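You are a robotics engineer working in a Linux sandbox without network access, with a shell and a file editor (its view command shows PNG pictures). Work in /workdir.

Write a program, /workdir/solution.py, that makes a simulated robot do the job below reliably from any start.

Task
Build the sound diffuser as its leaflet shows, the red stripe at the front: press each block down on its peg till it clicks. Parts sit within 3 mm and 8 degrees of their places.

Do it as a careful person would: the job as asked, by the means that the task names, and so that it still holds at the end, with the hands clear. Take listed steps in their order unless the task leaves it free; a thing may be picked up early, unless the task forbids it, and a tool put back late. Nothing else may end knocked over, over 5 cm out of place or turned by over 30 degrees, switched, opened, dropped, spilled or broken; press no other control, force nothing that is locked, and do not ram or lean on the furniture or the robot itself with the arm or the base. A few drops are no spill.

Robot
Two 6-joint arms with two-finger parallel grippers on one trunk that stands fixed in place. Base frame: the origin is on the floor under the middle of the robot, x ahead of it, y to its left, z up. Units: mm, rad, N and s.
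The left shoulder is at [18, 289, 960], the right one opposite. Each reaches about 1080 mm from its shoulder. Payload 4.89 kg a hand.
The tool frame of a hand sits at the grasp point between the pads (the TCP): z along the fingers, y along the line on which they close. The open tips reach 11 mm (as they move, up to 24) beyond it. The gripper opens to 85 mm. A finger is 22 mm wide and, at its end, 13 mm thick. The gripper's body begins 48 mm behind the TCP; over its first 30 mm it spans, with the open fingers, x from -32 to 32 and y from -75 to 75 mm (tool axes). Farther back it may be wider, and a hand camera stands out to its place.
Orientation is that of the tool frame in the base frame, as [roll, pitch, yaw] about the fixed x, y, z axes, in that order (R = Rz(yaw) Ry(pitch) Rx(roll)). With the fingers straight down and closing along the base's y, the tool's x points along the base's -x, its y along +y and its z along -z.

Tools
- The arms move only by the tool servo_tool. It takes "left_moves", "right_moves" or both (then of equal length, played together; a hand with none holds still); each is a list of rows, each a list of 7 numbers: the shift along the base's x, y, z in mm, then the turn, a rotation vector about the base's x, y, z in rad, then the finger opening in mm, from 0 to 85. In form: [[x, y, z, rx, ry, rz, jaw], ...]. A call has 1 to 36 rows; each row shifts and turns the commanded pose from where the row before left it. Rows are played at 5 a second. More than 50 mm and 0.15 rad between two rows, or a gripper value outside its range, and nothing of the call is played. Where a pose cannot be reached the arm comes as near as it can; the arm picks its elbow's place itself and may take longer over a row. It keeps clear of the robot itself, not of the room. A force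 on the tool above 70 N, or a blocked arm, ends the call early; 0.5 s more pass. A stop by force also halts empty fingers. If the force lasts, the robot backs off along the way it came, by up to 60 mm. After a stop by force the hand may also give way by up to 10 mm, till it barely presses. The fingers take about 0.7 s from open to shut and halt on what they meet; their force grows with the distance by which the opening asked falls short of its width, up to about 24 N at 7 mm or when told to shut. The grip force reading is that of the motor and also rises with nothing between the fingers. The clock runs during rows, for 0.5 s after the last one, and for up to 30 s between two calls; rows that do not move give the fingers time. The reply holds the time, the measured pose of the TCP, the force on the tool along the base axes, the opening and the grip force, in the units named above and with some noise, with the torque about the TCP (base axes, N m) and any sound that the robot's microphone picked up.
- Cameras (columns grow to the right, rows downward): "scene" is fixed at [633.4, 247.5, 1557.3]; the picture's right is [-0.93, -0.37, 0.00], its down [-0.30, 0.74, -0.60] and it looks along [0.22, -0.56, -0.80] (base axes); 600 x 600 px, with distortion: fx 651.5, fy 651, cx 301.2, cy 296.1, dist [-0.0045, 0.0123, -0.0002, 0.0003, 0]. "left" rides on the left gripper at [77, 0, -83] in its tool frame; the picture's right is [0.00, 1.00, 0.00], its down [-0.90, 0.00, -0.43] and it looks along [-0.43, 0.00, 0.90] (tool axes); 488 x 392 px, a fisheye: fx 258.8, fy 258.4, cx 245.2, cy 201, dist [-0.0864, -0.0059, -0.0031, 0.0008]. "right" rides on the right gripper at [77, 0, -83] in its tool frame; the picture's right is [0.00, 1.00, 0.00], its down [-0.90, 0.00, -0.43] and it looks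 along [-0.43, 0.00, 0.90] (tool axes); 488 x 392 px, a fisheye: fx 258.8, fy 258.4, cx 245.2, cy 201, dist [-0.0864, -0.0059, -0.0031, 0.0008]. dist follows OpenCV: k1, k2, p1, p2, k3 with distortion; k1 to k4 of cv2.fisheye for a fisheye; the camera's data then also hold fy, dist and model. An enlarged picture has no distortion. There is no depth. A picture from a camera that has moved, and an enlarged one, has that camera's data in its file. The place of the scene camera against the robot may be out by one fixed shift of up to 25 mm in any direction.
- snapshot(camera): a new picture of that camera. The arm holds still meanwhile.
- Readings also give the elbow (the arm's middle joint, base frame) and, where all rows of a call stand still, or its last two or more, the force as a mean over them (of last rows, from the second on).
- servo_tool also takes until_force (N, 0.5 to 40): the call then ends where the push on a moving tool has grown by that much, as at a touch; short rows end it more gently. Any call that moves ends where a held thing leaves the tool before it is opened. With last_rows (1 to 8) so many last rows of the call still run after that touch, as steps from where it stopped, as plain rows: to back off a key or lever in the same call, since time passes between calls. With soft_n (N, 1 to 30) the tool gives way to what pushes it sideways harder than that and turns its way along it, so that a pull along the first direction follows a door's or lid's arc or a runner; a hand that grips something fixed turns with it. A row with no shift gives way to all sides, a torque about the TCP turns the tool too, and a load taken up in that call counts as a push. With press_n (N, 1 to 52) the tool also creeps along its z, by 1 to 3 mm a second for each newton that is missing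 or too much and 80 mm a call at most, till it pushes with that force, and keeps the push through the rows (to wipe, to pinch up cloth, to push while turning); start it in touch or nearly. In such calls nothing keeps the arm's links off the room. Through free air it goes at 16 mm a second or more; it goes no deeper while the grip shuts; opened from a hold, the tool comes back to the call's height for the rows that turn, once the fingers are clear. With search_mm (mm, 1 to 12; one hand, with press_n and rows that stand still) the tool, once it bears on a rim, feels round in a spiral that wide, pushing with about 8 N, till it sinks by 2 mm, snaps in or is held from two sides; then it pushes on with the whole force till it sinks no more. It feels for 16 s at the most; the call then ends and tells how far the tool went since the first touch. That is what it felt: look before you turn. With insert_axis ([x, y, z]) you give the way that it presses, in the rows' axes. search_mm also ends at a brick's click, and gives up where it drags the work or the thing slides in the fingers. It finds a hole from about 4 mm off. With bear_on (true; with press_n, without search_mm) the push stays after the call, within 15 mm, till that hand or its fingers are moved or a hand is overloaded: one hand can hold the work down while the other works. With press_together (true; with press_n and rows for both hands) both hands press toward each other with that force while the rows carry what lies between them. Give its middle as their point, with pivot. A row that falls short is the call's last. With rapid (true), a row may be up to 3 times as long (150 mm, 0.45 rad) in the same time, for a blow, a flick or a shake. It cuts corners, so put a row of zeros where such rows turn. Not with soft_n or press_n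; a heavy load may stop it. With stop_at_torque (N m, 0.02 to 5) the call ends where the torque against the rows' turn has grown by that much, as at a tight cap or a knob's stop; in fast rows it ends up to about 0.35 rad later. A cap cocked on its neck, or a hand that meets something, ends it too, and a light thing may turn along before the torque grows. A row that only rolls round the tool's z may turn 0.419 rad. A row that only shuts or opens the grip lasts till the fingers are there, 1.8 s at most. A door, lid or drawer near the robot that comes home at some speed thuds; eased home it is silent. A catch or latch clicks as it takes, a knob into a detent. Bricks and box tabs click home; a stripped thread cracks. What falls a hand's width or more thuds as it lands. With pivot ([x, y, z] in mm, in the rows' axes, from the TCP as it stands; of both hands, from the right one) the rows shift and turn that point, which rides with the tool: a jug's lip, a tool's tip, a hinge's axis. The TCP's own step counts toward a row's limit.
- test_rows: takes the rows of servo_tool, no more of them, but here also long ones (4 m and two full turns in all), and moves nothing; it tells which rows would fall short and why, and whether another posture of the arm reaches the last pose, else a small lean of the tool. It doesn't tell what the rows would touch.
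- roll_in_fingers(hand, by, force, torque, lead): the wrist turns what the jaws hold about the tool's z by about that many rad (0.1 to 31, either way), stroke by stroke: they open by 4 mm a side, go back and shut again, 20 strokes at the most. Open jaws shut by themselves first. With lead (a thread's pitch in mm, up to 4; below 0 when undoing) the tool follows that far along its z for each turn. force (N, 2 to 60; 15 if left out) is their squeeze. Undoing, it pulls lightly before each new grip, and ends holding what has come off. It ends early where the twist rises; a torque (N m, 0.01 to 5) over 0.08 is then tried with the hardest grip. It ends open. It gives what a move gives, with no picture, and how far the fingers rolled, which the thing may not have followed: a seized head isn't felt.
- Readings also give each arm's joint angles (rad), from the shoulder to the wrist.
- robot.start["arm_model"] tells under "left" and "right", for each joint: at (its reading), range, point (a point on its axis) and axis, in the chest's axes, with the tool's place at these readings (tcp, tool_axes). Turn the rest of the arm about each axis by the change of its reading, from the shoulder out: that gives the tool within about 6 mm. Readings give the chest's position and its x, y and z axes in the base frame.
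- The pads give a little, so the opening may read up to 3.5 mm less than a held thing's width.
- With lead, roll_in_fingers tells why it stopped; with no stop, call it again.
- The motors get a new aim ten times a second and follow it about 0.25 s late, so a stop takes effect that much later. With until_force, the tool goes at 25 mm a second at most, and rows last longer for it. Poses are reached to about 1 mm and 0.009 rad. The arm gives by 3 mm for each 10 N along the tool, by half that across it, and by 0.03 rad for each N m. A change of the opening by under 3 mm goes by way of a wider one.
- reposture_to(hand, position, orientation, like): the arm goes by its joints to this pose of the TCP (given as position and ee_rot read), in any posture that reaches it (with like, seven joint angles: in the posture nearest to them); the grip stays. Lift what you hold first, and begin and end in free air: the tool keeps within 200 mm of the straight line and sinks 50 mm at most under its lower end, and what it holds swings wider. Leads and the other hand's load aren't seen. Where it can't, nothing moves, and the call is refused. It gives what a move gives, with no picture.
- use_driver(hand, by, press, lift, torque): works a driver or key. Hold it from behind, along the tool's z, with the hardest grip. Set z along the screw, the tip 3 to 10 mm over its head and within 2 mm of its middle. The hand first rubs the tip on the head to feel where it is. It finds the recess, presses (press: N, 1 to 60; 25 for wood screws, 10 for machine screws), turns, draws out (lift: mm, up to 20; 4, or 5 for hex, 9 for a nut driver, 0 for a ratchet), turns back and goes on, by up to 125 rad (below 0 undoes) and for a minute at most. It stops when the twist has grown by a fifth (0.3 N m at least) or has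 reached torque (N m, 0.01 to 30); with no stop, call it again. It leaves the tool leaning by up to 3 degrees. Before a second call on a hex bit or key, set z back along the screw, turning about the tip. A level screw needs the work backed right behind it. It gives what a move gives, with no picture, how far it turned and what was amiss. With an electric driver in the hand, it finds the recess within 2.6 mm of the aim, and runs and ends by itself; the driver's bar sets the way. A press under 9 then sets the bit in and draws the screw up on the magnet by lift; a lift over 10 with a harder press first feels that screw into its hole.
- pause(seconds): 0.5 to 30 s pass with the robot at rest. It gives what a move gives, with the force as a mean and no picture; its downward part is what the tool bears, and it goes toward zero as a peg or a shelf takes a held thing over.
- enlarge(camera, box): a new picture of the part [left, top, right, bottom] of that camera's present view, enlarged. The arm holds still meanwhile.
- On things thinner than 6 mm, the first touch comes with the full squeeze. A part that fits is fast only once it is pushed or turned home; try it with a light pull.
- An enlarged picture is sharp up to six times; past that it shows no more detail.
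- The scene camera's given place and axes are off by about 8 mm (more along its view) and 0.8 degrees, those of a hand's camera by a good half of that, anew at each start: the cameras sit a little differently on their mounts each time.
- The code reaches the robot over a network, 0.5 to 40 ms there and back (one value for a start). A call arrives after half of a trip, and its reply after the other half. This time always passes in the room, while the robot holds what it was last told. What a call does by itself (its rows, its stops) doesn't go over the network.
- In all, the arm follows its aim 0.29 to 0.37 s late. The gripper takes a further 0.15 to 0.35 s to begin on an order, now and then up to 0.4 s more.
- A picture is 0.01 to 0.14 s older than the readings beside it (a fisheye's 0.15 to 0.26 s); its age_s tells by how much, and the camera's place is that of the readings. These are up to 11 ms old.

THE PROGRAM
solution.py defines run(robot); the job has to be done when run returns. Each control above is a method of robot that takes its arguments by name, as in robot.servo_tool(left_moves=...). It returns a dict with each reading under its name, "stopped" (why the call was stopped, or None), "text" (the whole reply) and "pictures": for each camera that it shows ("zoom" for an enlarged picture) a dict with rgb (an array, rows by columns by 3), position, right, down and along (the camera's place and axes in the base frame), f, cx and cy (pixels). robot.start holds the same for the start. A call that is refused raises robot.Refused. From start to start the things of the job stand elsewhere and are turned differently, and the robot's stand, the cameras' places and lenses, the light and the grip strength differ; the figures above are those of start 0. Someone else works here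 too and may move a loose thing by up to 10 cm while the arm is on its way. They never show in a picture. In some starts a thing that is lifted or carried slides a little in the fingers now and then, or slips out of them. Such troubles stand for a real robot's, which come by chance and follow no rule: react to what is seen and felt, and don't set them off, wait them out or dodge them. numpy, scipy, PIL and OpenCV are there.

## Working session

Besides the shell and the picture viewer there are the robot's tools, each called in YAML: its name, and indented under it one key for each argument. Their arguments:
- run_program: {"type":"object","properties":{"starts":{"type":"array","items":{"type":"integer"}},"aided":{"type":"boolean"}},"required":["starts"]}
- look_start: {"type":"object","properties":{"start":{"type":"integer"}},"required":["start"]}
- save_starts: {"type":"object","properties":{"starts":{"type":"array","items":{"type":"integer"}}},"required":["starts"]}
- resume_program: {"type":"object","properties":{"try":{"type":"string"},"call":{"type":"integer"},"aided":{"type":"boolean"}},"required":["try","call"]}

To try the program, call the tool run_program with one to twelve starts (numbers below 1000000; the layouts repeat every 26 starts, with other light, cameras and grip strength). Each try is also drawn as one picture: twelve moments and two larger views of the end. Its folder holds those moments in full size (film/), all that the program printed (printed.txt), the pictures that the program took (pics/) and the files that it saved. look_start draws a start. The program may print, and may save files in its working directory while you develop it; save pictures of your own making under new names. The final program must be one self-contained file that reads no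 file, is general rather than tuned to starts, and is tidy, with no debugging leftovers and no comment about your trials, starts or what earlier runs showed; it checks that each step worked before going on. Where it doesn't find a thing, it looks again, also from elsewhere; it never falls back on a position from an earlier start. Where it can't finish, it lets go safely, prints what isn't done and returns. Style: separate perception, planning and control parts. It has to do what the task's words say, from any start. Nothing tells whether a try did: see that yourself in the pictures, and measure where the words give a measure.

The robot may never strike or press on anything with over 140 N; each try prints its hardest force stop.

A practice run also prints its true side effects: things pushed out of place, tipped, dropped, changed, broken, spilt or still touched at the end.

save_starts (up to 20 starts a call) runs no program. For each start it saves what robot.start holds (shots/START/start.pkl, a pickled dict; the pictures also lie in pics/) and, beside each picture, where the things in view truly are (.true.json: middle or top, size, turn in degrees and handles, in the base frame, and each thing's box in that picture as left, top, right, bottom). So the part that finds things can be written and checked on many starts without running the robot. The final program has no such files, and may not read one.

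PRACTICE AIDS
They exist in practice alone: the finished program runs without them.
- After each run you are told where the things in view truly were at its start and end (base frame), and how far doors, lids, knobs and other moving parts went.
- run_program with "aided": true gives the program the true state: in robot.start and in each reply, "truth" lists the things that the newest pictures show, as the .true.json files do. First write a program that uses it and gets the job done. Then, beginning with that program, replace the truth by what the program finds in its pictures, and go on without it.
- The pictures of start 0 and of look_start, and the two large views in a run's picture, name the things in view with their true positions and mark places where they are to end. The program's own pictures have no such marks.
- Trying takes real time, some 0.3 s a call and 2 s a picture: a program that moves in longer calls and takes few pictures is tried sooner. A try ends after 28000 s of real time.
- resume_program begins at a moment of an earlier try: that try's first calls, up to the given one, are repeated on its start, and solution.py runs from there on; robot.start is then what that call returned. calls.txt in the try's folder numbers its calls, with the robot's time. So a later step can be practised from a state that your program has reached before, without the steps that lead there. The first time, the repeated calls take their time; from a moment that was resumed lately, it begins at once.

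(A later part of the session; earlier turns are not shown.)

View /workdir/view/m1002.png

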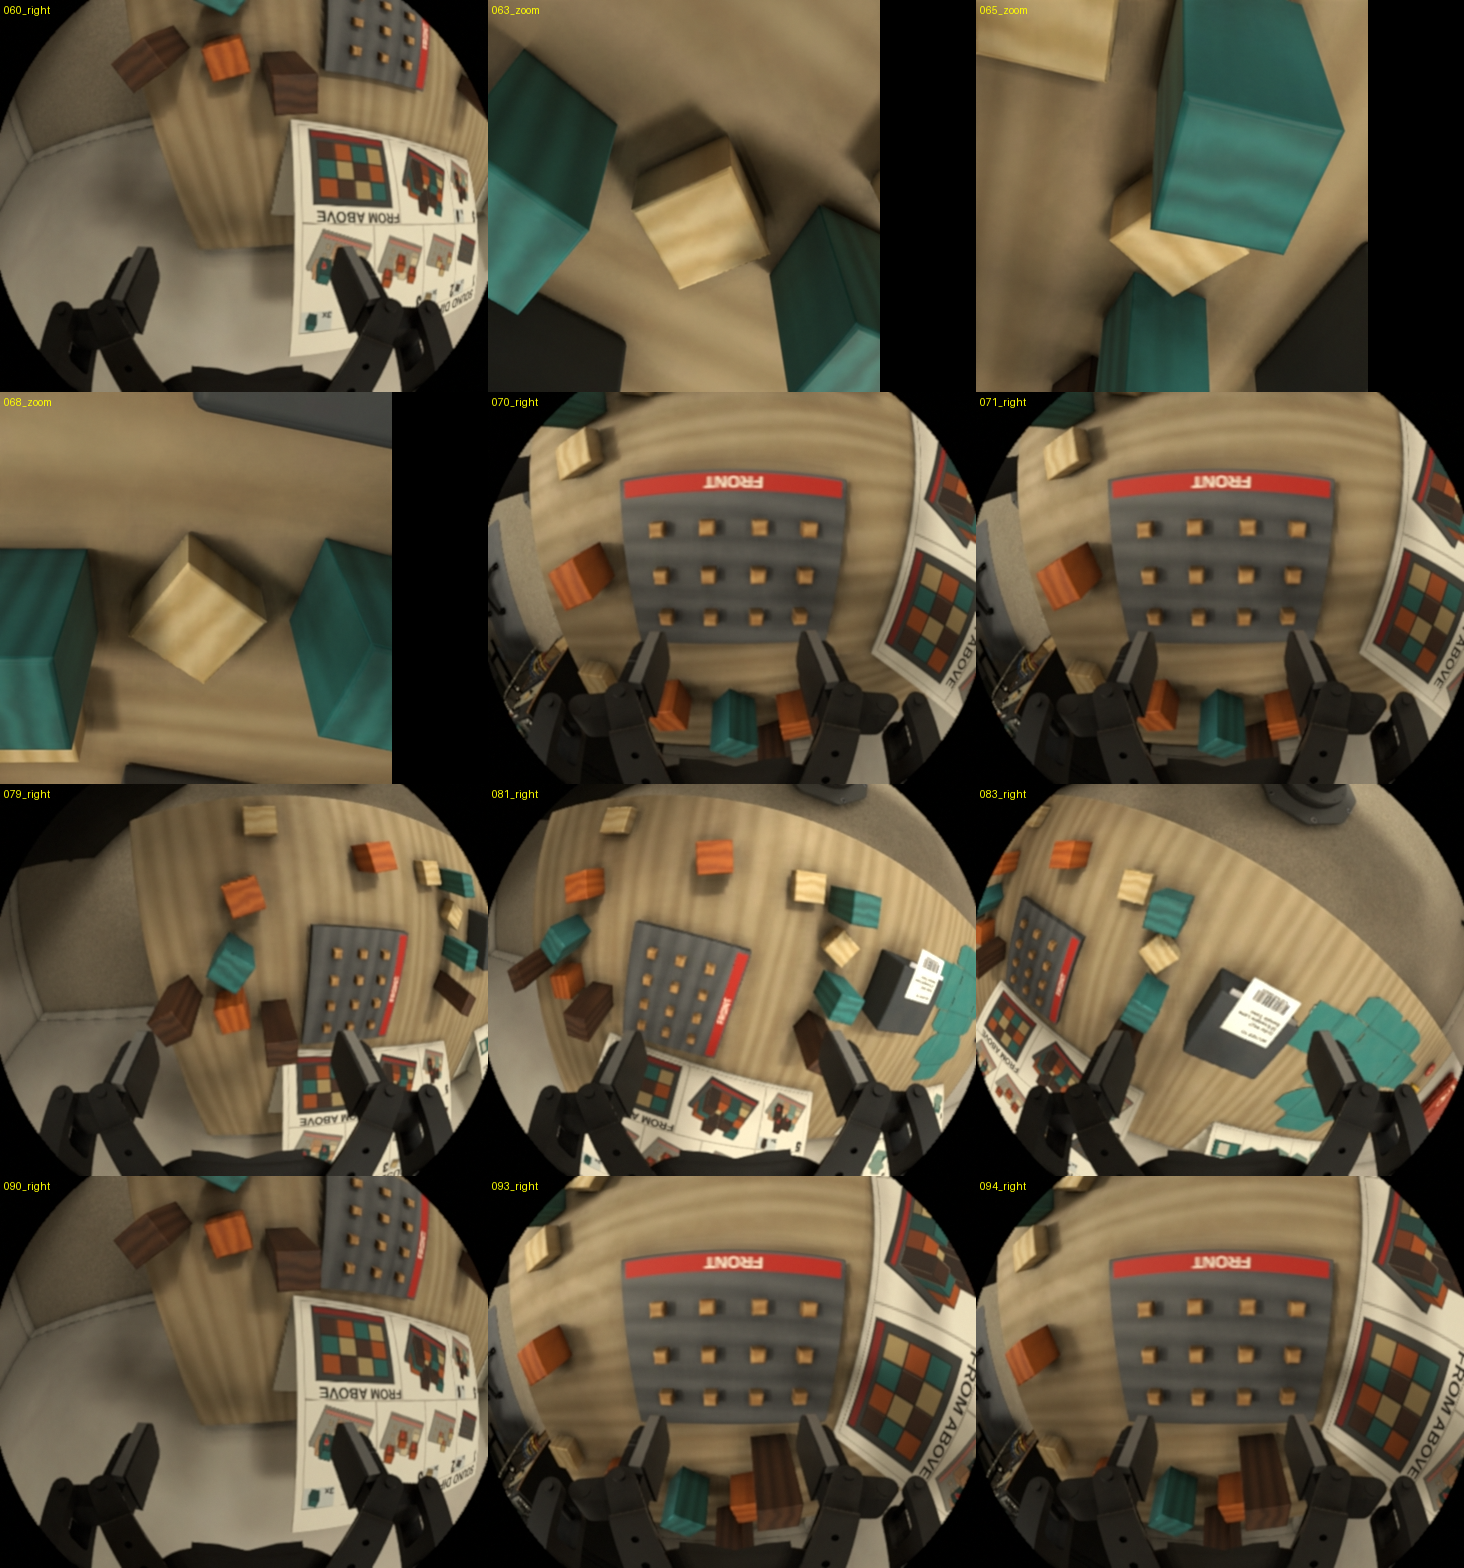

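```bash
cd /workdir && cat > tools/verify.py <<'E'
"""stdin: lines 'start bx by bz turn | x y z turn ... (12 blocks: cream x3, orange x3, teal x3, brown x3)'."""
import sys, numpy as np
ROWS=[["brown","orange","teal","cream"],["teal","cream","brown","orange"],["orange","brown","cream","teal"]]  # front to back, right to left
Z=dict(cream=773,orange=786,teal=798,brown=811)
for line in sys.stdin:
    if not line.strip(): continue
    head,rest=line.split('|'); s,bx,by,bz,bt=map(float,head.split())
    v=np.array(rest.split(),float).reshape(12,4); a=np.radians(bt+90)
    R=np.array([[np.cos(a),-np.sin(a)],[np.sin(a),np.cos(a)]])
    worst=wa=0; used=set(); ok=True
    for k,(x,y,z,t) in enumerate(v):
        col=["cream","orange","teal","brown"][k//3]
        u,w=R.T@[x-bx,y-by]; r=round((u-6)/40.8)+1; c=round(w/40.8+1.5)
        ok&=0<=r<3 and 0<=c<4 and ROWS[r][c]==col and (r,c) not in used; used.add((r,c))
        worst=max(worst,np.linalg.norm([u-6-(r-1)*40.8,w-(c-1.5)*40.8,z-Z[col]])); wa=max(wa,abs((t-bt+45)%90-45))
    print(int(s),"pattern",ok,"worst %.1f mm %.0f deg"%(worst,wa),"stripe off front %.0f deg"%(bt+90))
E
python3 tools/verify.py <<'E'
1000 912 -350 756 -91|917 -371 773 179 959 -331 773 -91 878 -288 773 -91 919 -289 786 -91 957 -412 786 -91 876 -370 786 -91 877 -329 798 179 959 -290 798 -91 917 -411 798 -1 918 -330 811 -91 958 -371 811 179 876 -411 811 -91
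1001 824 -254 756 -89|788 -193 773 -179 831 -274 773 -89 871 -233 773 -89 872 -314 786 -89 790 -275 786 -179 829 -193 786 1 831 -315 798 -89 870 -192 798 -179 789 -234 798 1 830 -233 811 1 791 -316 811 -89 872 -274 811 -89
1002 873 -308 756 -91|878 -329 773 -1 920 -289 773 -91 839 -246 773 -91 880 -247 786 -91 837 -328 786 -91 918 -371 786 179 838 -287 798 -1 921 -248 798 -91 877 -370 798 -92 836 -369 811 -2 919 -330 811 -2 879 -288 811 -91
1003 743 -219 756 -91|749 -240 773 -91 790 -199 773 89 709 -157 773 179 750 -158 786 89 708 -239 786 -91 789 -281 786 -91 708 -198 798 -1 748 -280 798 -91 791 -159 798 -91 789 -240 811 -90 749 -199 811 90 707 -280 811 -1
1004 829 -199 756 -88|876 -177 773 1 793 -138 773 92 836 -219 773 -88 878 -258 786 -89 834 -137 786 -178 795 -220 786 -88 837 -260 798 -89 874 -136 798 -88 794 -179 798 91 877 -218 811 -88 835 -178 811 -88 796 -261 811 2
1005 761 -300 756 -92|728 -238 773 -92 808 -281 773 -92 766 -321 773 -92 726 -319 786 178 806 -363 786 -92 769 -239 786 88 765 -361 798 -92 810 -240 798 -91 727 -278 798 -2 768 -280 811 -92 724 -360 811 -92 807 -322 811 178
1006 759 -196 756 -90|806 -176 773 -90 724 -135 773 -90 765 -216 773 -90 806 -257 786 -90 765 -135 786 -90 724 -216 786 -180 806 -135 798 -90 765 -257 798 -90 724 -176 798 -90 724 -257 811 -90 765 -176 811 -90 806 -216 811 -90
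1007 743 -218 756 -89|707 -157 773 -179 789 -196 773 1 749 -238 773 1 791 -278 786 -89 708 -239 786 -89 747 -156 786 -89 750 -279 798 -89 707 -198 798 1 788 -156 798 -89 709 -280 811 -89 748 -197 811 -89 790 -237 811 -89
1008 709 -302 756 -91|756 -282 773 180 675 -240 773 -1 714 -322 773 -91 674 -322 786 -91 716 -241 786 -1 755 -364 786 -1 674 -281 798 180 756 -241 798 -91 714 -363 798 -91 755 -323 811 -1 673 -363 811 -91 715 -282 811 -91
1009 857 -370 756 -89|863 -391 773 -89 822 -310 773 -89 904 -350 773 -90 862 -309 786 -89 822 -391 786 -89 904 -431 786 -180 864 -432 798 91 822 -350 798 -180 903 -309 798 -90 904 -390 811 -90 823 -432 811 -89 863 -350 811 -89
1010 737 -212 756 -89|783 -191 773 -89 701 -152 773 -179 743 -233 773 -89 785 -272 786 -179 703 -234 786 -89 741 -151 786 -89 744 -273 798 -88 782 -150 798 -89 702 -193 798 92 704 -274 811 -89 742 -192 811 -179 784 -232 811 -89
1011 837 -228 756 -91|843 -248 773 -91 885 -208 773 89 804 -166 773 179 845 -167 786 179 883 -290 786 -91 802 -247 786 -91 803 -206 798 -1 842 -289 798 -91 885 -167 798 179 801 -288 811 -91 844 -207 811 -92 884 -249 811 -91
E
```

```text
1000 pattern True worst 0.9 mm 0 deg stripe off front -1 deg
1001 pattern True worst 0.9 mm 0 deg stripe off front 1 deg
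1002 pattern True worst 1.2 mm 1 deg stripe off front -1 deg
1003 pattern True worst 0.6 mm 1 deg stripe off front -1 deg
1004 pattern True worst 1.4 mm 1 deg stripe off front 2 deg
1005 pattern True worst 0.5 mm 1 deg stripe off front -2 deg
1006 pattern True worst 0.4 mm 0 deg stripe off front 0 deg
1007 pattern True worst 1.2 mm 0 deg stripe off front 1 deg
1008 pattern True worst 1.1 mm 1 deg stripe off front -1 deg
1009 pattern True worst 1.3 mm 1 deg stripe off front 1 deg
1010 pattern True worst 1.1 mm 1 deg stripe off front 1 deg
1011 pattern True worst 1.1 mm 1 deg stripe off front -1 deg
```

run_program:
  starts: [1012,1013,1014,1015,1016,1017,1018,1019,1020,1021,1022,1023]

```text
start 1012: the program ran to its end; ended at 760 s after 433 calls; force stops 0; side effects: none; picture: runs/031_start1012/film.png
truly, at the start (base frame, mm): grey diffuser board middle [931.0, -257.0, 756.0], turned 101.0 degrees; cream diffuser block middle [702.0, -129.0, 755.0], turned -121.0 degrees; cream diffuser block middle [685.0, -486.0, 755.0], turned -72.0 degrees; cream diffuser block middle [777.0, -94.0, 755.0], turned -113.0 degrees; orange diffuser block middle [735.0, -394.0, 767.0], turned -71.0 degrees; orange diffuser block middle [775.0, -215.0, 767.0], turned -6.0 degrees; orange diffuser block middle [837.0, -482.0, 767.0], turned -170.0 degrees; teal diffuser block middle [911.0, 3.0, 780.0], turned -61.0 degrees; teal diffuser block middle [742.0, -322.0, 780.0], turned -20.0 degrees; teal diffuser block middle [816.0, -22.0, 780.0], turned -76.0 degrees; brown diffuser block middle [908.0, -493.0, 792.0], turned -105.0 degrees; brown diffuser block middle [1013.0, -52.0, 792.0], turned -68.0 degrees; brown diffuser block middle [899.0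, -427.0, 792.0], turned -102.0 degrees; address label middle [792.0, 125.0, 815.0], turned -90.0 degrees; label feeder middle [836.0, 125.0, 777.0], turned -90.0 degrees; teal mailer right inner wall middle [803.0, 261.0, 741.0], turned to 0.0 degrees (shut 90.0, open 0.0)
truly, at the end (base frame, mm): grey diffuser board middle [934.0, -255.0, 756.0], turned -91.0 degrees; cream diffuser block middle [940.0, -275.0, 773.0], turned -91.0 degrees; cream diffuser block middle [900.0, -193.0, 773.0], turned -91.0 degrees; cream diffuser block middle [981.0, -235.0, 773.0], turned 179.0 degrees; orange diffuser block middle [941.0, -193.0, 786.0], turned -1.0 degrees; orange diffuser block middle [899.0, -274.0, 786.0], turned -1.0 degrees; orange diffuser block middle [980.0, -316.0, 786.0], turned 179.0 degrees; teal diffuser block middle [982.0, -194.0, 798.0], turned -91.0 degrees; teal diffuser block middle [940.0, -316.0, 798.0], turned -1.0 degrees; teal diffuser block middle [900.0, -234.0, 798.0], turned -1.0 degrees; brown diffuser block middle [899.0, -315.0, 811.0], turned -91.0 degrees; brown diffuser block middle [981.0, -276.0, 811.0], turned -91.0 degrees; brown diffuser block middle [941.0, -234.0, 811.0], turned 89.0 degrees; diffuser leaflet middle [1184.0, -246.0, 873.0], turned -97.0 degrees; address label middle [792.0, 125.0, 815.0], turned -90.0 degrees; label feeder middle [836.0, 125.0, 777.0], turned -90.0 degrees
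truly, parts that move: teal mailer right inner wall turns from 90 (shut) to 0 (open) degrees: 0 at the start, 0 to 0 on the way, 0 at the end; teal mailer front wall turns from 90 (shut) to 0 (open) degrees: 0 at the start, 0 to 0 on the way, 0 at the end
Looking again: a block has been moved.
Done: all blocks sit on their pegs as the leaflet shows, with the red stripe at the front.

start 1013: the program ran to its end; ended at 618 s after 361 calls; force stops 0; side effects: none; picture: runs/031_start1013/film.png
truly, at the start (base frame, mm): grey diffuser board middle [762.0, -318.0, 756.0], turned 177.0 degrees; cream diffuser block middle [677.0, -140.0, 755.0], turned -85.0 degrees; cream diffuser block middle [663.0, -454.0, 755.0], turned -90.0 degrees; cream diffuser block middle [720.0, -71.0, 755.0], turned -92.0 degrees; orange diffuser block middle [732.0, -447.0, 767.0], turned -109.0 degrees; orange diffuser block middle [763.0, -170.0, 767.0], turned -120.0 degrees; orange diffuser block middle [775.0, -533.0, 767.0], turned 40.0 degrees; teal diffuser block middle [913.0, -73.0, 780.0], turned -97.0 degrees; teal diffuser block middle [846.0, -495.0, 780.0], turned -106.0 degrees; teal diffuser block middle [925.0, -249.0, 780.0], turned -71.0 degrees; brown diffuser block middle [938.0, -515.0, 792.0], turned -79.0 degrees; brown diffuser block middle [846.0, -32.0, 792.0], turned -80.0 degrees; brown diffuser block middle [960.0, -371.0, 792.0], turned -61.0 degrees; address label middle [742.0, 75.0, 815.0], turned -90.0 degrees; label feeder middle [786.0, 75.0, 777.0], turned -90.0 degrees; teal mailer right inner wall middle [753.0, 211.0, 741.0], turned to 0.0 degrees (shut 90.0, open 0.0)
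truly, at the end (base frame, mm): grey diffuser board middle [763.0, -329.0, 756.0], turned -93.0 degrees; cream diffuser block middle [811.0, -311.0, 773.0], turned -93.0 degrees; cream diffuser block middle [731.0, -266.0, 773.0], turned -3.0 degrees; cream diffuser block middle [768.0, -349.0, 773.0], turned 177.0 degrees; orange diffuser block middle [728.0, -348.0, 786.0], turned -93.0 degrees; orange diffuser block middle [772.0, -268.0, 786.0], turned -93.0 degrees; orange diffuser block middle [807.0, -392.0, 786.0], turned -3.0 degrees; teal diffuser block middle [729.0, -307.0, 798.0], turned -2.0 degrees; teal diffuser block middle [813.0, -270.0, 798.0], turned -93.0 degrees; teal diffuser block middle [766.0, -390.0, 798.0], turned -93.0 degrees; brown diffuser block middle [809.0, -351.0, 811.0], turned -93.0 degrees; brown diffuser block middle [770.0, -309.0, 811.0], turned -93.0 degrees; brown diffuser block middle [726.0, -388.0, 811.0], turned -93.0 degrees; diffuser leaflet middle [1127.0, -298.0, 873.0], turned -90.0 degrees; teal mailer front wall middle [668.0, 400.0, 741.0], turned to 0.0 degrees (shut 90.0, open 0.0); teal mailer right front ear middle [669.0, 291.0, 741.0], turned to -0.0 degrees (shut 90.0, open 0.0)
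truly, parts that move: teal mailer right inner wall turns from 90 (shut) to 0 (open) degrees: 0 at the start, 0 to 0 on the way, 0 at the end; teal mailer front wall turns from 90 (shut) to 0 (open) degrees: 0 at the start, 0 to 0 on the way, 0 at the end; teal mailer right front ear turns from 90 (shut) to 0 (open) degrees: -0 at the start, -0 to -0 on the way, -0 at the end; teal mailer left front ear turns from 90 (shut) to 0 (open) degrees: -0 at the start, -0 to -0 on the way, -0 at the end
Done: all blocks sit on their pegs as the leaflet shows, with the red stripe at the front.

start 1014: the program ran to its end; ended at 1153 s after 535 calls; force stops 0; side effects: tile brown on the floor; picture: runs/031_start1014/film.png
truly, at the start (base frame, mm): grey diffuser board middle [812.0, -240.0, 756.0], turned -163.0 degrees; cream diffuser block middle [747.0, -90.0, 755.0], turned -51.0 degrees; cream diffuser block middle [777.0, -407.0, 755.0], turned -101.0 degrees; cream diffuser block middle [733.0, -2.0, 755.0], turned -5.0 degrees; orange diffuser block middle [703.0, -415.0, 767.0], turned 136.0 degrees; orange diffuser block middle [843.0, -90.0, 767.0], turned -102.0 degrees; orange diffuser block middle [830.0, -478.0, 767.0], turned -83.0 degrees; teal diffuser block middle [854.0, -26.0, 780.0], turned -81.0 degrees; teal diffuser block middle [841.0, -385.0, 780.0], turned -84.0 degrees; teal diffuser block middle [931.0, -90.0, 780.0], turned -86.0 degrees; brown diffuser block middle [959.0, -485.0, 792.0], turned -73.0 degrees; brown diffuser block middle [934.0, -20.0, 792.0], turned -99.0 degrees; brown diffuser block middle [892.0, -450.0, 792.0], turned -83.0 degrees; address label middle [792.0, 125.0, 815.0], turned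 -90.0 degrees; label feeder middle [836.0, 125.0, 777.0], turned -90.0 degrees; teal mailer right inner wall middle [803.0, 261.0, 741.0], turned to 0.0 degrees (shut 90.0, open 0.0)
truly, at the end (base frame, mm): grey diffuser board middle [813.0, -240.0, 756.0], turned -91.0 degrees; cream diffuser block middle [860.0, -221.0, 773.0], turned -91.0 degrees; cream diffuser block middle [780.0, -179.0, 773.0], turned -91.0 degrees; cream diffuser block middle [819.0, -261.0, 773.0], turned -91.0 degrees; orange diffuser block middle [858.0, -303.0, 786.0], turned 179.0 degrees; orange diffuser block middle [778.0, -260.0, 786.0], turned 179.0 degrees; orange diffuser block middle [820.0, -179.0, 786.0], turned -91.0 degrees; teal diffuser block middle [861.0, -180.0, 798.0], turned -91.0 degrees; teal diffuser block middle [818.0, -302.0, 798.0], turned -91.0 degrees; teal diffuser block middle [779.0, -219.0, 798.0], turned -1.0 degrees; brown diffuser block middle [1232.0, -890.0, 20.0], turned 54.0 degrees; brown diffuser block middle [859.0, -262.0, 811.0], turned -91.0 degrees; brown diffuser block middle [777.0, -301.0, 811.0], turned -91.0 degrees; diffuser leaflet middle [1115.0, -179.0, 873.0], turned -96.0 degrees; address label middle [792.0, 125.0, 815.0], turned -90.0 degrees; label feeder middle [836.0, 125.0, 777.0], turned -90.0 degrees
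truly, parts that move: teal mailer right inner wall turns from 90 (shut) to 0 (open) degrees: 0 at the start, 0 to 0 on the way, 0 at the end; teal mailer front wall turns from 90 (shut) to 0 (open) degrees: 0 at the start, 0 to 0 on the way, 0 at the end; teal mailer right front ear turns from 90 (shut) to 0 (open) degrees: -0 at the start, -0 to -0 on the way, -0 at the end
Looking again: a block slipped out of the fingers.
Looking again: a block slipped out of the fingers.
Looking again: a block slipped out of the fingers.
Looking again: no brown block can be brought to its peg.
Looking again: no brown block can be brought to its peg.
Looking again: no brown block can be brought to its peg.
Looking again: no brown block can be brought to its peg.
Looking again: no brown block can be brought to its peg.
Not done: no brown block can be brought to its peg. 11 of 12 blocks are on their pegs.

start 1015: the program ran to its end; ended at 575 s after 327 calls; force stops 0; side effects: none; picture: runs/031_start1015/film.png
truly, at the start (base frame, mm): grey diffuser board middle [776.0, -243.0, 756.0], turned -92.0 degrees; cream diffuser block middle [657.0, -94.0, 755.0], turned -100.0 degrees; cream diffuser block middle [713.0, -489.0, 755.0], turned -93.0 degrees; cream diffuser block middle [699.0, -26.0, 755.0], turned -85.0 degrees; orange diffuser block middle [671.0, -384.0, 767.0], turned -79.0 degrees; orange diffuser block middle [781.0, -103.0, 767.0], turned -84.0 degrees; orange diffuser block middle [863.0, -457.0, 767.0], turned -95.0 degrees; teal diffuser block middle [783.0, -2.0, 780.0], turned -113.0 degrees; teal diffuser block middle [764.0, -408.0, 780.0], turned 108.0 degrees; teal diffuser block middle [929.0, -130.0, 780.0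], turned -7.0 degrees; brown diffuser block middle [974.0, -384.0, 792.0], turned -56.0 degrees; brown diffuser block middle [853.0, -29.0, 792.0], turned -139.0 degrees; brown diffuser block middle [855.0, -395.0, 792.0], turned -110.0 degrees; address label middle [742.0, 125.0, 815.0], turned -90.0 degrees; label feeder middle [786.0, 125.0, 777.0], turned -90.0 degrees; teal mailer right inner wall middle [753.0, 261.0, 741.0], turned to 0.0 degrees (shut 90.0, open 0.0)
truly, at the end (base frame, mm): grey diffuser board middle [775.0, -244.0, 756.0], turned -91.0 degrees; cream diffuser block middle [742.0, -182.0, 773.0], turned -91.0 degrees; cream diffuser block middle [781.0, -264.0, 773.0], turned -91.0 degrees; cream diffuser block middle [823.0, -224.0, 773.0], turned -92.0 degrees; orange diffuser block middle [783.0, -183.0, 786.0], turned -91.0 degrees; orange diffuser block middle [740.0, -263.0, 786.0], turned -91.0 degrees; orange diffuser block middle [821.0, -306.0, 786.0], turned 89.0 degrees; teal diffuser block middle [824.0, -183.0, 798.0], turned -91.0 degrees; teal diffuser block middle [780.0, -305.0, 798.0], turned 89.0 degrees; teal diffuser block middle [741.0, -222.0, 798.0], turned 89.0 degrees; brown diffuser block middle [782.0, -223.0, 811.0], turned -91.0 degrees; brown diffuser block middle [822.0, -265.0, 811.0], turned 179.0 degrees; brown diffuser block middle [739.0, -304.0, 811.0], turned -92.0 degrees; diffuser leaflet middle [1132.0, -147.0, 873.0], turned -90.0 degrees; address label middle [742.0, 125.0, 815.0], turned -90.0 degrees; teal mailer front wall middle [668.0, 450.0, 741.0], turned to 0.0 degrees (shut 90.0, open 0.0)
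truly, parts that move: teal mailer right inner wall turns from 90 (shut) to 0 (open) degrees: 0 at the start, 0 to 0 on the way, 0 at the end; teal mailer front wall turns from 90 (shut) to 0 (open) degrees: 0 at the start, 0 to 0 on the way, 0 at the end; teal mailer right front ear turns from 90 (shut) to 0 (open) degrees: -0 at the start, -0 to -0 on the way, -0 at the end; teal mailer left front ear turns from 90 (shut) to 0 (open) degrees: -0 at the start, -0 to -0 on the way, -0 at the end
Done: all blocks sit on their pegs as the leaflet shows, with the red stripe at the front.

start 1016: the program ran to its end; ended at 1204 s after 396 calls; force stops 0; side effects: none; picture: runs/031_start1016/film.png
truly, at the start (base frame, mm): grey diffuser board middle [736.0, -362.0, 756.0], turned -11.0 degrees; cream diffuser block middle [709.0, -195.0, 755.0], turned 17.0 degrees; cream diffuser block middle [638.0, -566.0, 755.0], turned -93.0 degrees; cream diffuser block middle [686.0, -88.0, 755.0], turned -112.0 degrees; orange diffuser block middle [703.0, -510.0, 767.0], turned -94.0 degrees; orange diffuser block middle [822.0, -199.0, 767.0], turned -52.0 degrees; orange diffuser block middle [765.0, -545.0, 767.0], turned 89.0 degrees; teal diffuser block middle [754.0, -124.0, 780.0], turned -95.0 degrees; teal diffuser block middle [891.0, -443.0, 780.0], turned 166.0 degrees; teal diffuser block middle [900.0, -182.0, 780.0], turned -108.0 degrees; brown diffuser block middle [857.0, -584.0, 792.0], turned -101.0 degrees; brown diffuser block middle [846.0, -77.0, 792.0], turned -100.0 degrees; brown diffuser block middle [881.0, -514.0, 792.0], turned -101.0 degrees; address label middle [742.0, 25.0, 815.0], turned -90.0 degrees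; label feeder middle [786.0, 25.0, 777.0], turned -90.0 degrees; teal mailer right inner wall middle [753.0, 161.0, 741.0], turned to 0.0 degrees (shut 90.0, open 0.0)
truly, at the end (base frame, mm): grey diffuser board middle [730.0, -365.0, 756.0], turned -88.0 degrees; cream diffuser block middle [694.0, -305.0, 773.0], turned 2.0 degrees; cream diffuser block middle [638.0, -566.0, 755.0], turned -93.0 degrees; cream diffuser block middle [777.0, -343.0, 773.0], turned 2.0 degrees; orange diffuser block middle [703.0, -510.0, 767.0], turned -94.0 degrees; orange diffuser block middle [822.0, -199.0, 767.0], turned -52.0 degrees; orange diffuser block middle [765.0, -545.0, 767.0], turned 89.0 degrees; teal diffuser block middle [754.0, -124.0, 780.0], turned -95.0 degrees; teal diffuser block middle [891.0, -443.0, 780.0], turned 166.0 degrees; teal diffuser block middle [900.0, -182.0, 780.0], turned -108.0 degrees; brown diffuser block middle [857.0, -584.0, 792.0], turned -101.0 degrees; brown diffuser block middle [846.0, -77.0, 792.0], turned -100.0 degrees; brown diffuser block middle [881.0, -514.0, 792.0], turned -101.0 degrees; label feeder middle [786.0, 25.0, 777.0], turned -90.0 degrees; address label middle [742.0, 25.0, 815.0], turned -90.0 degrees; teal mailer right lid wing middle [923.0, 250.0, 741.0], turned to 0.0 degrees (shut 90.0, open 0.0)
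truly, parts that move: teal mailer right inner wall turns from 90 (shut) to 0 (open) degrees: 0 at the start, 0 to 0 on the way, 0 at the end; teal mailer front wall turns from 90 (shut) to 0 (open) degrees: 0 at the start, 0 to 0 on the way, 0 at the end; teal mailer left front ear turns from 90 (shut) to 0 (open) degrees: -0 at the start, -0 to -0 on the way, -0 at the end; teal mailer right front ear turns from 90 (shut) to 0 (open) degrees: -0 at the start, -0 to -0 on the way, -0 at the end; teal mailer right lid wing turns from 90 (shut) to 0 (open) degrees: 0 at the start, 0 to 0 on the way, 0 at the end; teal mailer right wall top turns from 90 (shut) to 0 (open) degrees: 0 at the start, 0 to 0 on the way, 0 at the end
Looking again: no cream block can be brought to its peg.
Looking again: no cream block can be brought to its peg.
Looking again: no cream block can be brought to its peg.
Looking again: no cream block can be brought to its peg.
Looking again: no cream block can be brought to its peg.
Not done: no cream block can be brought to its peg. 2 of 12 blocks are on their pegs.

start 1017: the program ran to its end; ended at 573 s after 332 calls; force stops 0; side effects: none; picture: runs/031_start1017/film.png
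truly, at the start (base frame, mm): grey diffuser board middle [780.0, -311.0, 756.0], turned -177.0 degrees; cream diffuser block middle [782.0, -138.0, 755.0], turned -66.0 degrees; cream diffuser block middle [631.0, -488.0, 755.0], turned -107.0 degrees; cream diffuser block middle [670.0, -119.0, 755.0], turned 75.0 degrees; orange diffuser block middle [726.0, -453.0, 767.0], turned -118.0 degrees; orange diffuser block middle [865.0, -111.0, 767.0], turned -79.0 degrees; orange diffuser block middle [796.0, -550.0, 767.0], turned -54.0 degrees; teal diffuser block middle [777.0, -48.0, 780.0], turned -87.0 degrees; teal diffuser block middle [821.0, -462.0, 780.0], turned -110.0 degrees; teal diffuser block middle [881.0, -188.0, 780.0], turned -90.0 degrees; brown diffuser block middle [899.0, -541.0, 792.0], turned 75.0 degrees; brown diffuser block middle [870.0, -29.0, 792.0], turned -129.0 degrees; brown diffuser block middle [899.0, -470.0, 792.0], turned -91.0 degrees; address label middle [742.0, 75.0, 815.0], turned -90.0 degrees; label feeder middle [786.0, 75.0, 777.0], turned -90.0 degrees; teal mailer right inner wall middle [753.0, 211.0, 741.0], turned to 0.0 degrees (shut 90.0, open 0.0)
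truly, at the end (base frame, mm): grey diffuser board middle [768.0, -304.0, 756.0], turned -92.0 degrees; cream diffuser block middle [734.0, -242.0, 773.0], turned -1.0 degrees; cream diffuser block middle [773.0, -324.0, 773.0], turned -91.0 degrees; cream diffuser block middle [815.0, -285.0, 773.0], turned 89.0 degrees; orange diffuser block middle [732.0, -323.0, 786.0], turned -92.0 degrees; orange diffuser block middle [775.0, -243.0, 786.0], turned 178.0 degrees; orange diffuser block middle [813.0, -366.0, 786.0], turned -2.0 degrees; teal diffuser block middle [733.0, -282.0, 798.0], turned -1.0 degrees; teal diffuser block middle [772.0, -365.0, 798.0], turned -92.0 degrees; teal diffuser block middle [816.0, -244.0, 798.0], turned -91.0 degrees; brown diffuser block middle [814.0, -325.0, 811.0], turned 88.0 degrees; brown diffuser block middle [731.0, -364.0, 811.0], turned 178.0 degrees; brown diffuser block middle [774.0, -283.0, 811.0], turned -92.0 degrees; diffuser leaflet middle [1053.0, -206.0, 873.0], turned -90.0 degrees; teal mailer front wall middle [668.0, 400.0, 741.0], turned to 0.0 degrees (shut 90.0, open 0.0); address label middle [742.0, 75.0, 815.0], turned -90.0 degrees
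truly, parts that move: teal mailer right inner wall turns from 90 (shut) to 0 (open) degrees: 0 at the start, 0 to 0 on the way, 0 at the end; teal mailer front wall turns from 90 (shut) to 0 (open) degrees: 0 at the start, 0 to 0 on the way, 0 at the end; teal mailer right front ear turns from 90 (shut) to 0 (open) degrees: -0 at the start, -0 to -0 on the way, -0 at the end; teal mailer left front ear turns from 90 (shut) to 0 (open) degrees: -0 at the start, -0 to -0 on the way, -0 at the end
Done: all blocks sit on their pegs as the leaflet shows, with the red stripe at the front.

start 1018: the program ran to its end; ended at 552 s after 321 calls; force stops 0; side effects: none; picture: runs/031_start1018/film.png
truly, at the start (base frame, mm): grey diffuser board middle [968.0, -262.0, 756.0], turned -87.0 degrees; cream diffuser block middle [714.0, -100.0, 755.0], turned 38.0 degrees; cream diffuser block middle [799.0, -462.0, 755.0], turned -102.0 degrees; cream diffuser block middle [713.0, 12.0, 755.0], turned -93.0 degrees; orange diffuser block middle [733.0, -389.0, 767.0], turned -58.0 degrees; orange diffuser block middle [831.0, -137.0, 767.0], turned -86.0 degrees; orange diffuser block middle [883.0, -472.0, 767.0], turned 7.0 degrees; teal diffuser block middle [822.0, -26.0, 780.0], turned -108.0 degrees; teal diffuser block middle [750.0, -318.0, 780.0], turned -105.0 degrees; teal diffuser block middle [818.0, -203.0, 780.0], turned -54.0 degrees; brown diffuser block middle [825.0, -342.0, 792.0], turned -48.0 degrees; brown diffuser block middle [1011.0, -87.0, 792.0], turned -75.0 degrees; brown diffuser block middle [947.0, -435.0, 792.0], turned -89.0 degrees; address label middle [792.0, 125.0, 815.0], turned -90.0 degrees; label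 feeder middle [836.0, 125.0, 777.0], turned -90.0 degrees
truly, at the end (base frame, mm): grey diffuser board middle [970.0, -262.0, 756.0], turned -88.0 degrees; cream diffuser block middle [932.0, -202.0, 773.0], turned 2.0 degrees; cream diffuser block middle [977.0, -282.0, 773.0], turned -87.0 degrees; cream diffuser block middle [1015.0, -239.0, 773.0], turned -88.0 degrees; orange diffuser block middle [973.0, -200.0, 786.0], turned -88.0 degrees; orange diffuser block middle [1019.0, -321.0, 786.0], turned -177.0 degrees; orange diffuser block middle [936.0, -284.0, 786.0], turned 2.0 degrees; teal diffuser block middle [934.0, -243.0, 798.0], turned -88.0 degrees; teal diffuser block middle [978.0, -323.0, 798.0], turned -88.0 degrees; teal diffuser block middle [1014.0, -199.0, 798.0], turned -87.0 degrees; brown diffuser block middle [975.0, -241.0, 811.0], turned 2.0 degrees; brown diffuser block middle [1017.0, -280.0, 811.0], turned -88.0 degrees; brown diffuser block middle [938.0, -324.0, 811.0], turned -88.0 degrees; diffuser leaflet middle [1187.0, -296.0, 873.0], turned -92.0 degrees
truly, parts that move: teal mailer right inner wall turns from 90 (shut) to 0 (open) degrees: 0 at the start, 0 to 0 on the way, 0 at the end
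Done: all blocks sit on their pegs as the leaflet shows, with the red stripe at the front.

start 1019: the program ran to its end; ended at 684 s after 353 calls; force stops 0; side effects: none; picture: runs/031_start1019/film.png
truly, at the start (base frame, mm): grey diffuser board middle [949.0, -263.0, 756.0], turned 94.0 degrees; cream diffuser block middle [720.0, -160.0, 755.0], turned -78.0 degrees; cream diffuser block middle [737.0, -471.0, 755.0], turned -117.0 degrees; cream diffuser block middle [748.0, -82.0, 755.0], turned -68.0 degrees; orange diffuser block middle [719.0, -343.0, 767.0], turned -102.0 degrees; orange diffuser block middle [840.0, -93.0, 767.0], turned -42.0 degrees; orange diffuser block middle [924.0, -484.0, 767.0], turned -71.0 degrees; teal diffuser block middle [812.0, -5.0, 780.0], turned -80.0 degrees; teal diffuser block middle [807.0, -364.0, 780.0], turned -96.0 degrees; teal diffuser block middle [789.0, -227.0, 780.0], turned -98.0 degrees; brown diffuser block middle [1002.0, -485.0, 792.0], turned -68.0 degrees; brown diffuser block middle [905.0, -3.0, 792.0], turned -117.0 degrees; brown diffuser block middle [929.0, -411.0, 792.0], turned -112.0 degrees; address label middle [792.0, 125.0, 815.0], turned -90.0 degrees; label feeder middle [836.0, 125.0, 777.0], turned -90.0 degrees; teal mailer right inner wall middle [803.0, 261.0, 741.0], turned to 0.0 degrees (shut 90.0, open 0.0)
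truly, at the end (base frame, mm): grey diffuser board middle [949.0, -254.0, 756.0], turned -91.0 degrees; cream diffuser block middle [955.0, -274.0, 773.0], turned -91.0 degrees; cream diffuser block middle [997.0, -234.0, 773.0], turned -91.0 degrees; cream diffuser block middle [916.0, -192.0, 773.0], turned -91.0 degrees; orange diffuser block middle [914.0, -274.0, 786.0], turned -91.0 degrees; orange diffuser block middle [957.0, -193.0, 786.0], turned -91.0 degrees; orange diffuser block middle [995.0, -316.0, 786.0], turned -91.0 degrees; teal diffuser block middle [915.0, -233.0, 798.0], turned -1.0 degrees; teal diffuser block middle [954.0, -315.0, 798.0], turned -91.0 degrees; teal diffuser block middle [998.0, -194.0, 798.0], turned -91.0 degrees; brown diffuser block middle [996.0, -275.0, 811.0], turned -91.0 degrees; brown diffuser block middle [956.0, -234.0, 811.0], turned 179.0 degrees; brown diffuser block middle [913.0, -314.0, 811.0], turned -91.0 degrees; diffuser leaflet middle [1198.0, -187.0, 873.0], turned -96.0 degrees; address label middle [792.0, 125.0, 815.0], turned -90.0 degrees; teal mailer front wall middle [718.0, 450.0, 741.0], turned to 0.0 degrees (shut 90.0, open 0.0)
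truly, parts that move: teal mailer right inner wall turns from 90 (shut) to 0 (open) degrees: 0 at the start, 0 to 0 on the way, 0 at the end; teal mailer front wall turns from 90 (shut) to 0 (open) degrees: 0 at the start, 0 to 0 on the way, 0 at the end; teal mailer right front ear turns from 90 (shut) to 0 (open) degrees: -0 at the start, -0 to -0 on the way, -0 at the end
Done: all blocks sit on their pegs as the leaflet shows, with the red stripe at the front.

start 1020: the program ran to its end; ended at 656 s after 366 calls; force stops 0; side effects: none; picture: runs/031_start1020/film.png
truly, at the start (base frame, mm): grey diffuser board middle [807.0, -312.0, 756.0], turned 173.0 degrees; cream diffuser block middle [692.0, -177.0, 755.0], turned -98.0 degrees; cream diffuser block middle [769.0, -533.0, 755.0], turned 108.0 degrees; cream diffuser block middle [691.0, -83.0, 755.0], turned -98.0 degrees; orange diffuser block middle [740.0, -467.0, 767.0], turned -99.0 degrees; orange diffuser block middle [956.0, -256.0, 767.0], turned -90.0 degrees; orange diffuser block middle [889.0, -552.0, 767.0], turned -89.0 degrees; teal diffuser block middle [849.0, -76.0, 780.0], turned -55.0 degrees; teal diffuser block middle [833.0, -456.0, 780.0], turned -83.0 degrees; teal diffuser block middle [925.0, -138.0, 780.0], turned 71.0 degrees; brown diffuser block middle [964.0, -534.0, 792.0], turned -94.0 degrees; brown diffuser block middle [941.0, -30.0, 792.0], turned -120.0 degrees; brown diffuser block middle [924.0, -460.0, 792.0], turned -72.0 degrees; address label middle [792.0, 75.0, 815.0], turned -90.0 degrees; label feeder middle [836.0, 75.0, 777.0], turned -90.0 degrees
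truly, at the end (base frame, mm): grey diffuser board middle [811.0, -302.0, 756.0], turned -91.0 degrees; cream diffuser block middle [858.0, -282.0, 773.0], turned -90.0 degrees; cream diffuser block middle [777.0, -240.0, 773.0], turned 179.0 degrees; cream diffuser block middle [817.0, -322.0, 773.0], turned -91.0 degrees; orange diffuser block middle [776.0, -322.0, 786.0], turned -91.0 degrees; orange diffuser block middle [818.0, -241.0, 786.0], turned -91.0 degrees; orange diffuser block middle [857.0, -364.0, 786.0], turned -91.0 degrees; teal diffuser block middle [777.0, -281.0, 798.0], turned -1.0 degrees; teal diffuser block middle [859.0, -241.0, 798.0], turned -91.0 degrees; teal diffuser block middle [816.0, -363.0, 798.0], turned 89.0 degrees; brown diffuser block middle [858.0, -323.0, 811.0], turned -91.0 degrees; brown diffuser block middle [776.0, -363.0, 811.0], turned 179.0 degrees; brown diffuser block middle [817.0, -282.0, 811.0], turned -90.0 degrees; diffuser leaflet middle [1167.0, -313.0, 873.0], turned -105.0 degrees; address label middle [792.0, 75.0, 815.0], turned -90.0 degrees; label feeder middle [836.0, 75.0, 777.0], turned -90.0 degrees
truly, parts that move: teal mailer front wall turns from 90 (shut) to 0 (open) degrees: 0 at the start, 0 to 0 on the way, 0 at the end; teal mailer right inner wall turns from 90 (shut) to 0 (open) degrees: 0 at the start, 0 to 0 on the way, 0 at the end
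Looking again: no teal block can be brought to its peg.
Done: all blocks sit on their pegs as the leaflet shows, with the red stripe at the front.

start 1021: the program ran to its end; ended at 632 s after 362 calls; force stops 0; side effects: none; picture: runs/031_start1021/film.png
truly, at the start (base frame, mm): grey diffuser board middle [946.0, -318.0, 756.0], turned 176.0 degrees; cream diffuser block middle [728.0, -246.0, 755.0], turned -67.0 degrees; cream diffuser block middle [729.0, -505.0, 755.0], turned -95.0 degrees; cream diffuser block middle [698.0, -142.0, 755.0], turned -124.0 degrees; orange diffuser block middle [784.0, -410.0, 767.0], turned -113.0 degrees; orange diffuser block middle [806.0, -162.0, 767.0], turned -96.0 degrees; orange diffuser block middle [810.0, -523.0, 767.0], turned 136.0 degrees; teal diffuser block middle [839.0, -80.0, 780.0], turned -87.0 degrees; teal diffuser block middle [708.0, -341.0, 780.0], turned -117.0 degrees; teal diffuser block middle [929.0, -185.0, 780.0], turned -118.0 degrees; brown diffuser block middle [1003.0, -520.0, 792.0], turned -113.0 degrees; brown diffuser block middle [929.0, -41.0, 792.0], turned -114.0 degrees; brown diffuser block middle [910.0, -477.0, 792.0], turned -174.0 degrees; address label middle [792.0, 75.0, 815.0], turned -90.0 degrees; label feeder middle [836.0, 75.0, 777.0], turned -90.0 degrees; teal mailer right front ear middle [719.0, 291.0, 741.0], turned to -0.0 degrees (shut 90.0, open 0.0)
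truly, at the end (base frame, mm): grey diffuser board middle [938.0, -318.0, 756.0], turned -92.0 degrees; cream diffuser block middle [943.0, -339.0, 773.0], turned -2.0 degrees; cream diffuser block middle [905.0, -256.0, 773.0], turned -92.0 degrees; cream diffuser block middle [985.0, -299.0, 773.0], turned 178.0 degrees; orange diffuser block middle [902.0, -338.0, 786.0], turned -92.0 degrees; orange diffuser block middle [983.0, -381.0, 786.0], turned 178.0 degrees; orange diffuser block middle [946.0, -257.0, 786.0], turned 178.0 degrees; teal diffuser block middle [904.0, -297.0, 798.0], turned -2.0 degrees; teal diffuser block middle [942.0, -380.0, 798.0], turned -92.0 degrees; teal diffuser block middle [986.0, -259.0, 798.0], turned 178.0 degrees; brown diffuser block middle [944.0, -298.0, 811.0], turned -92.0 degrees; brown diffuser block middle [984.0, -340.0, 811.0], turned -92.0 degrees; brown diffuser block middle [901.0, -379.0, 811.0], turned 178.0 degrees; diffuser leaflet middle [1187.0, -345.0, 873.0], turned -82.0 degrees; teal mailer front wall middle [718.0, 400.0, 741.0], turned to 0.0 degrees (shut 90.0, open 0.0)
truly, parts that move: teal mailer right front ear turns from 90 (shut) to 0 (open) degrees: -0 at the start, -0 to -0 on the way, -0 at the end; teal mailer front wall turns from 90 (shut) to 0 (open) degrees: 0 at the start, 0 to 0 on the way, 0 at the end; teal mailer right inner wall turns from 90 (shut) to 0 (open) degrees: 0 at the start, 0 to 0 on the way, 0 at the end
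Done: all blocks sit on their pegs as the leaflet shows, with the red stripe at the front.

start 1022: the program ran to its end; ended at 653 s after 372 calls; force stops 0; side effects: none; picture: runs/031_start1022/film.png
truly, at the start (base frame, mm): grey diffuser board middle [781.0, -304.0, 756.0], turned 175.0 degrees; cream diffuser block middle [698.0, -156.0, 755.0], turned -111.0 degrees; cream diffuser block middle [721.0, -488.0, 755.0], turned -92.0 degrees; cream diffuser block middle [687.0, -51.0, 755.0], turned -110.0 degrees; orange diffuser block middle [661.0, -445.0, 767.0], turned -95.0 degrees; orange diffuser block middle [774.0, -170.0, 767.0], turned -67.0 degrees; orange diffuser block middle [776.0, -546.0, 767.0], turned -85.0 degrees; teal diffuser block middle [762.0, -57.0, 780.0], turned -102.0 degrees; teal diffuser block middle [789.0, -457.0, 780.0], turned 169.0 degrees; teal diffuser block middle [891.0, -163.0, 780.0], turned 168.0 degrees; brown diffuser block middle [920.0, -509.0, 792.0], turned -77.0 degrees; brown diffuser block middle [873.0, -83.0, 792.0], turned -77.0 degrees; brown diffuser block middle [870.0, -446.0, 792.0], turned -8.0 degrees; address label middle [742.0, 75.0, 815.0], turned -90.0 degrees; label feeder middle [786.0, 75.0, 777.0], turned -90.0 degrees; teal mailer right inner wall middle [753.0, 211.0, 741.0], turned to 0.0 degrees (shut 90.0, open 0.0)
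truly, at the end (base frame, mm): grey diffuser board middle [782.0, -297.0, 756.0], turned -91.0 degrees; cream diffuser block middle [829.0, -278.0, 773.0], turned -91.0 degrees; cream diffuser block middle [787.0, -318.0, 773.0], turned -91.0 degrees; cream diffuser block middle [748.0, -236.0, 773.0], turned -91.0 degrees; orange diffuser block middle [747.0, -317.0, 786.0], turned -91.0 degrees; orange diffuser block middle [789.0, -236.0, 786.0], turned -91.0 degrees; orange diffuser block middle [828.0, -359.0, 786.0], turned -91.0 degrees; teal diffuser block middle [829.0, -237.0, 798.0], turned -91.0 degrees; teal diffuser block middle [787.0, -359.0, 798.0], turned 179.0 degrees; teal diffuser block middle [747.0, -276.0, 798.0], turned 179.0 degrees; brown diffuser block middle [788.0, -277.0, 811.0], turned -91.0 degrees; brown diffuser block middle [746.0, -358.0, 811.0], turned -91.0 degrees; brown diffuser block middle [828.0, -318.0, 811.0], turned -1.0 degrees; diffuser leaflet middle [1108.0, -179.0, 873.0], turned -107.0 degrees; teal mailer front wall middle [668.0, 400.0, 741.0], turned to 0.0 degrees (shut 90.0, open 0.0); address label middle [742.0, 75.0, 815.0], turned -90.0 degrees
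truly, parts that move: teal mailer right inner wall turns from 90 (shut) to 0 (open) degrees: 0 at the start, 0 to 0 on the way, 0 at the end; teal mailer front wall turns from 90 (shut) to 0 (open) degrees: 0 at the start, 0 to 0 on the way, 0 at the end; teal mailer left front ear turns from 90 (shut) to 0 (open) degrees: -0 at the start, -0 to -0 on the way, -0 at the end; teal mailer right front ear turns from 90 (shut) to 0 (open) degrees: -0 at the start, -0 to -0 on the way, -0 at the end
Done: all blocks sit on their pegs as the leaflet shows, with the red stripe at the front.

start 1023: the program ran to its end; ended at 632 s after 354 calls; force stops 0; side effects: none; picture: runs/031_start1023/film.png
truly, at the start (base frame, mm): grey diffuser board middle [745.0, -246.0, 756.0], turned -10.0 degrees; cream diffuser block middle [671.0, -80.0, 755.0], turned -80.0 degrees; cream diffuser block middle [634.0, -478.0, 755.0], turned -96.0 degrees; cream diffuser block middle [693.0, -11.0, 755.0], turned -91.0 degrees; orange diffuser block middle [669.0, -411.0, 767.0], turned -92.0 degrees; orange diffuser block middle [766.0, -76.0, 767.0], turned -98.0 degrees; orange diffuser block middle [786.0, -467.0, 767.0], turned -98.0 degrees; teal diffuser block middle [768.0, 3.0, 780.0], turned -126.0 degrees; teal diffuser block middle [848.0, -400.0, 780.0], turned -97.0 degrees; teal diffuser block middle [867.0, -91.0, 780.0], turned -101.0 degrees; brown diffuser block middle [974.0, -389.0, 792.0], turned -111.0 degrees; brown diffuser block middle [891.0, -11.0, 792.0], turned -19.0 degrees; brown diffuser block middle [848.0, -470.0, 792.0], turned -79.0 degrees; address label middle [742.0, 125.0, 815.0], turned -90.0 degrees; label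 feeder middle [786.0, 125.0, 777.0], turned -90.0 degrees; teal mailer right inner wall middle [753.0, 261.0, 741.0], turned to 0.0 degrees (shut 90.0, open 0.0)
truly, at the end (base frame, mm): grey diffuser board middle [746.0, -249.0, 756.0], turned -89.0 degrees; cream diffuser block middle [793.0, -228.0, 773.0], turned -179.0 degrees; cream diffuser block middle [753.0, -269.0, 773.0], turned 0.0 degrees; cream diffuser block middle [711.0, -188.0, 773.0], turned -89.0 degrees; orange diffuser block middle [794.0, -310.0, 786.0], turned -89.0 degrees; orange diffuser block middle [752.0, -188.0, 786.0], turned -179.0 degrees; orange diffuser block middle [712.0, -270.0, 786.0], turned -90.0 degrees; teal diffuser block middle [753.0, -310.0, 798.0], turned -180.0 degrees; teal diffuser block middle [711.0, -229.0, 798.0], turned 90.0 degrees; teal diffuser block middle [793.0, -188.0, 798.0], turned -179.0 degrees; brown diffuser block middle [712.0, -311.0, 811.0], turned -90.0 degrees; brown diffuser block middle [752.0, -229.0, 811.0], turned 0.0 degrees; brown diffuser block middle [793.0, -269.0, 811.0], turned -89.0 degrees; diffuser leaflet middle [1109.0, -124.0, 873.0], turned -95.0 degrees; address label middle [742.0, 125.0, 815.0], turned -90.0 degrees; teal mailer front wall middle [668.0, 450.0, 741.0], turned to 0.0 degrees (shut 90.0, open 0.0)
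truly, parts that move: teal mailer right inner wall turns from 90 (shut) to 0 (open) degrees: 0 at the start, 0 to 0 on the way, 0 at the end; teal mailer front wall turns from 90 (shut) to 0 (open) degrees: 0 at the start, 0 to 0 on the way, 0 at the end; teal mailer right front ear turns from 90 (shut) to 0 (open) degrees: -0 at the start, -0 to -0 on the way, -0 at the end; teal mailer left front ear turns from 90 (shut) to 0 (open) degrees: -0 at the start, -0 to -0 on the way, -0 at the end
Done: all blocks sit on their pegs as the leaflet shows, with the red stripe at the front.
```

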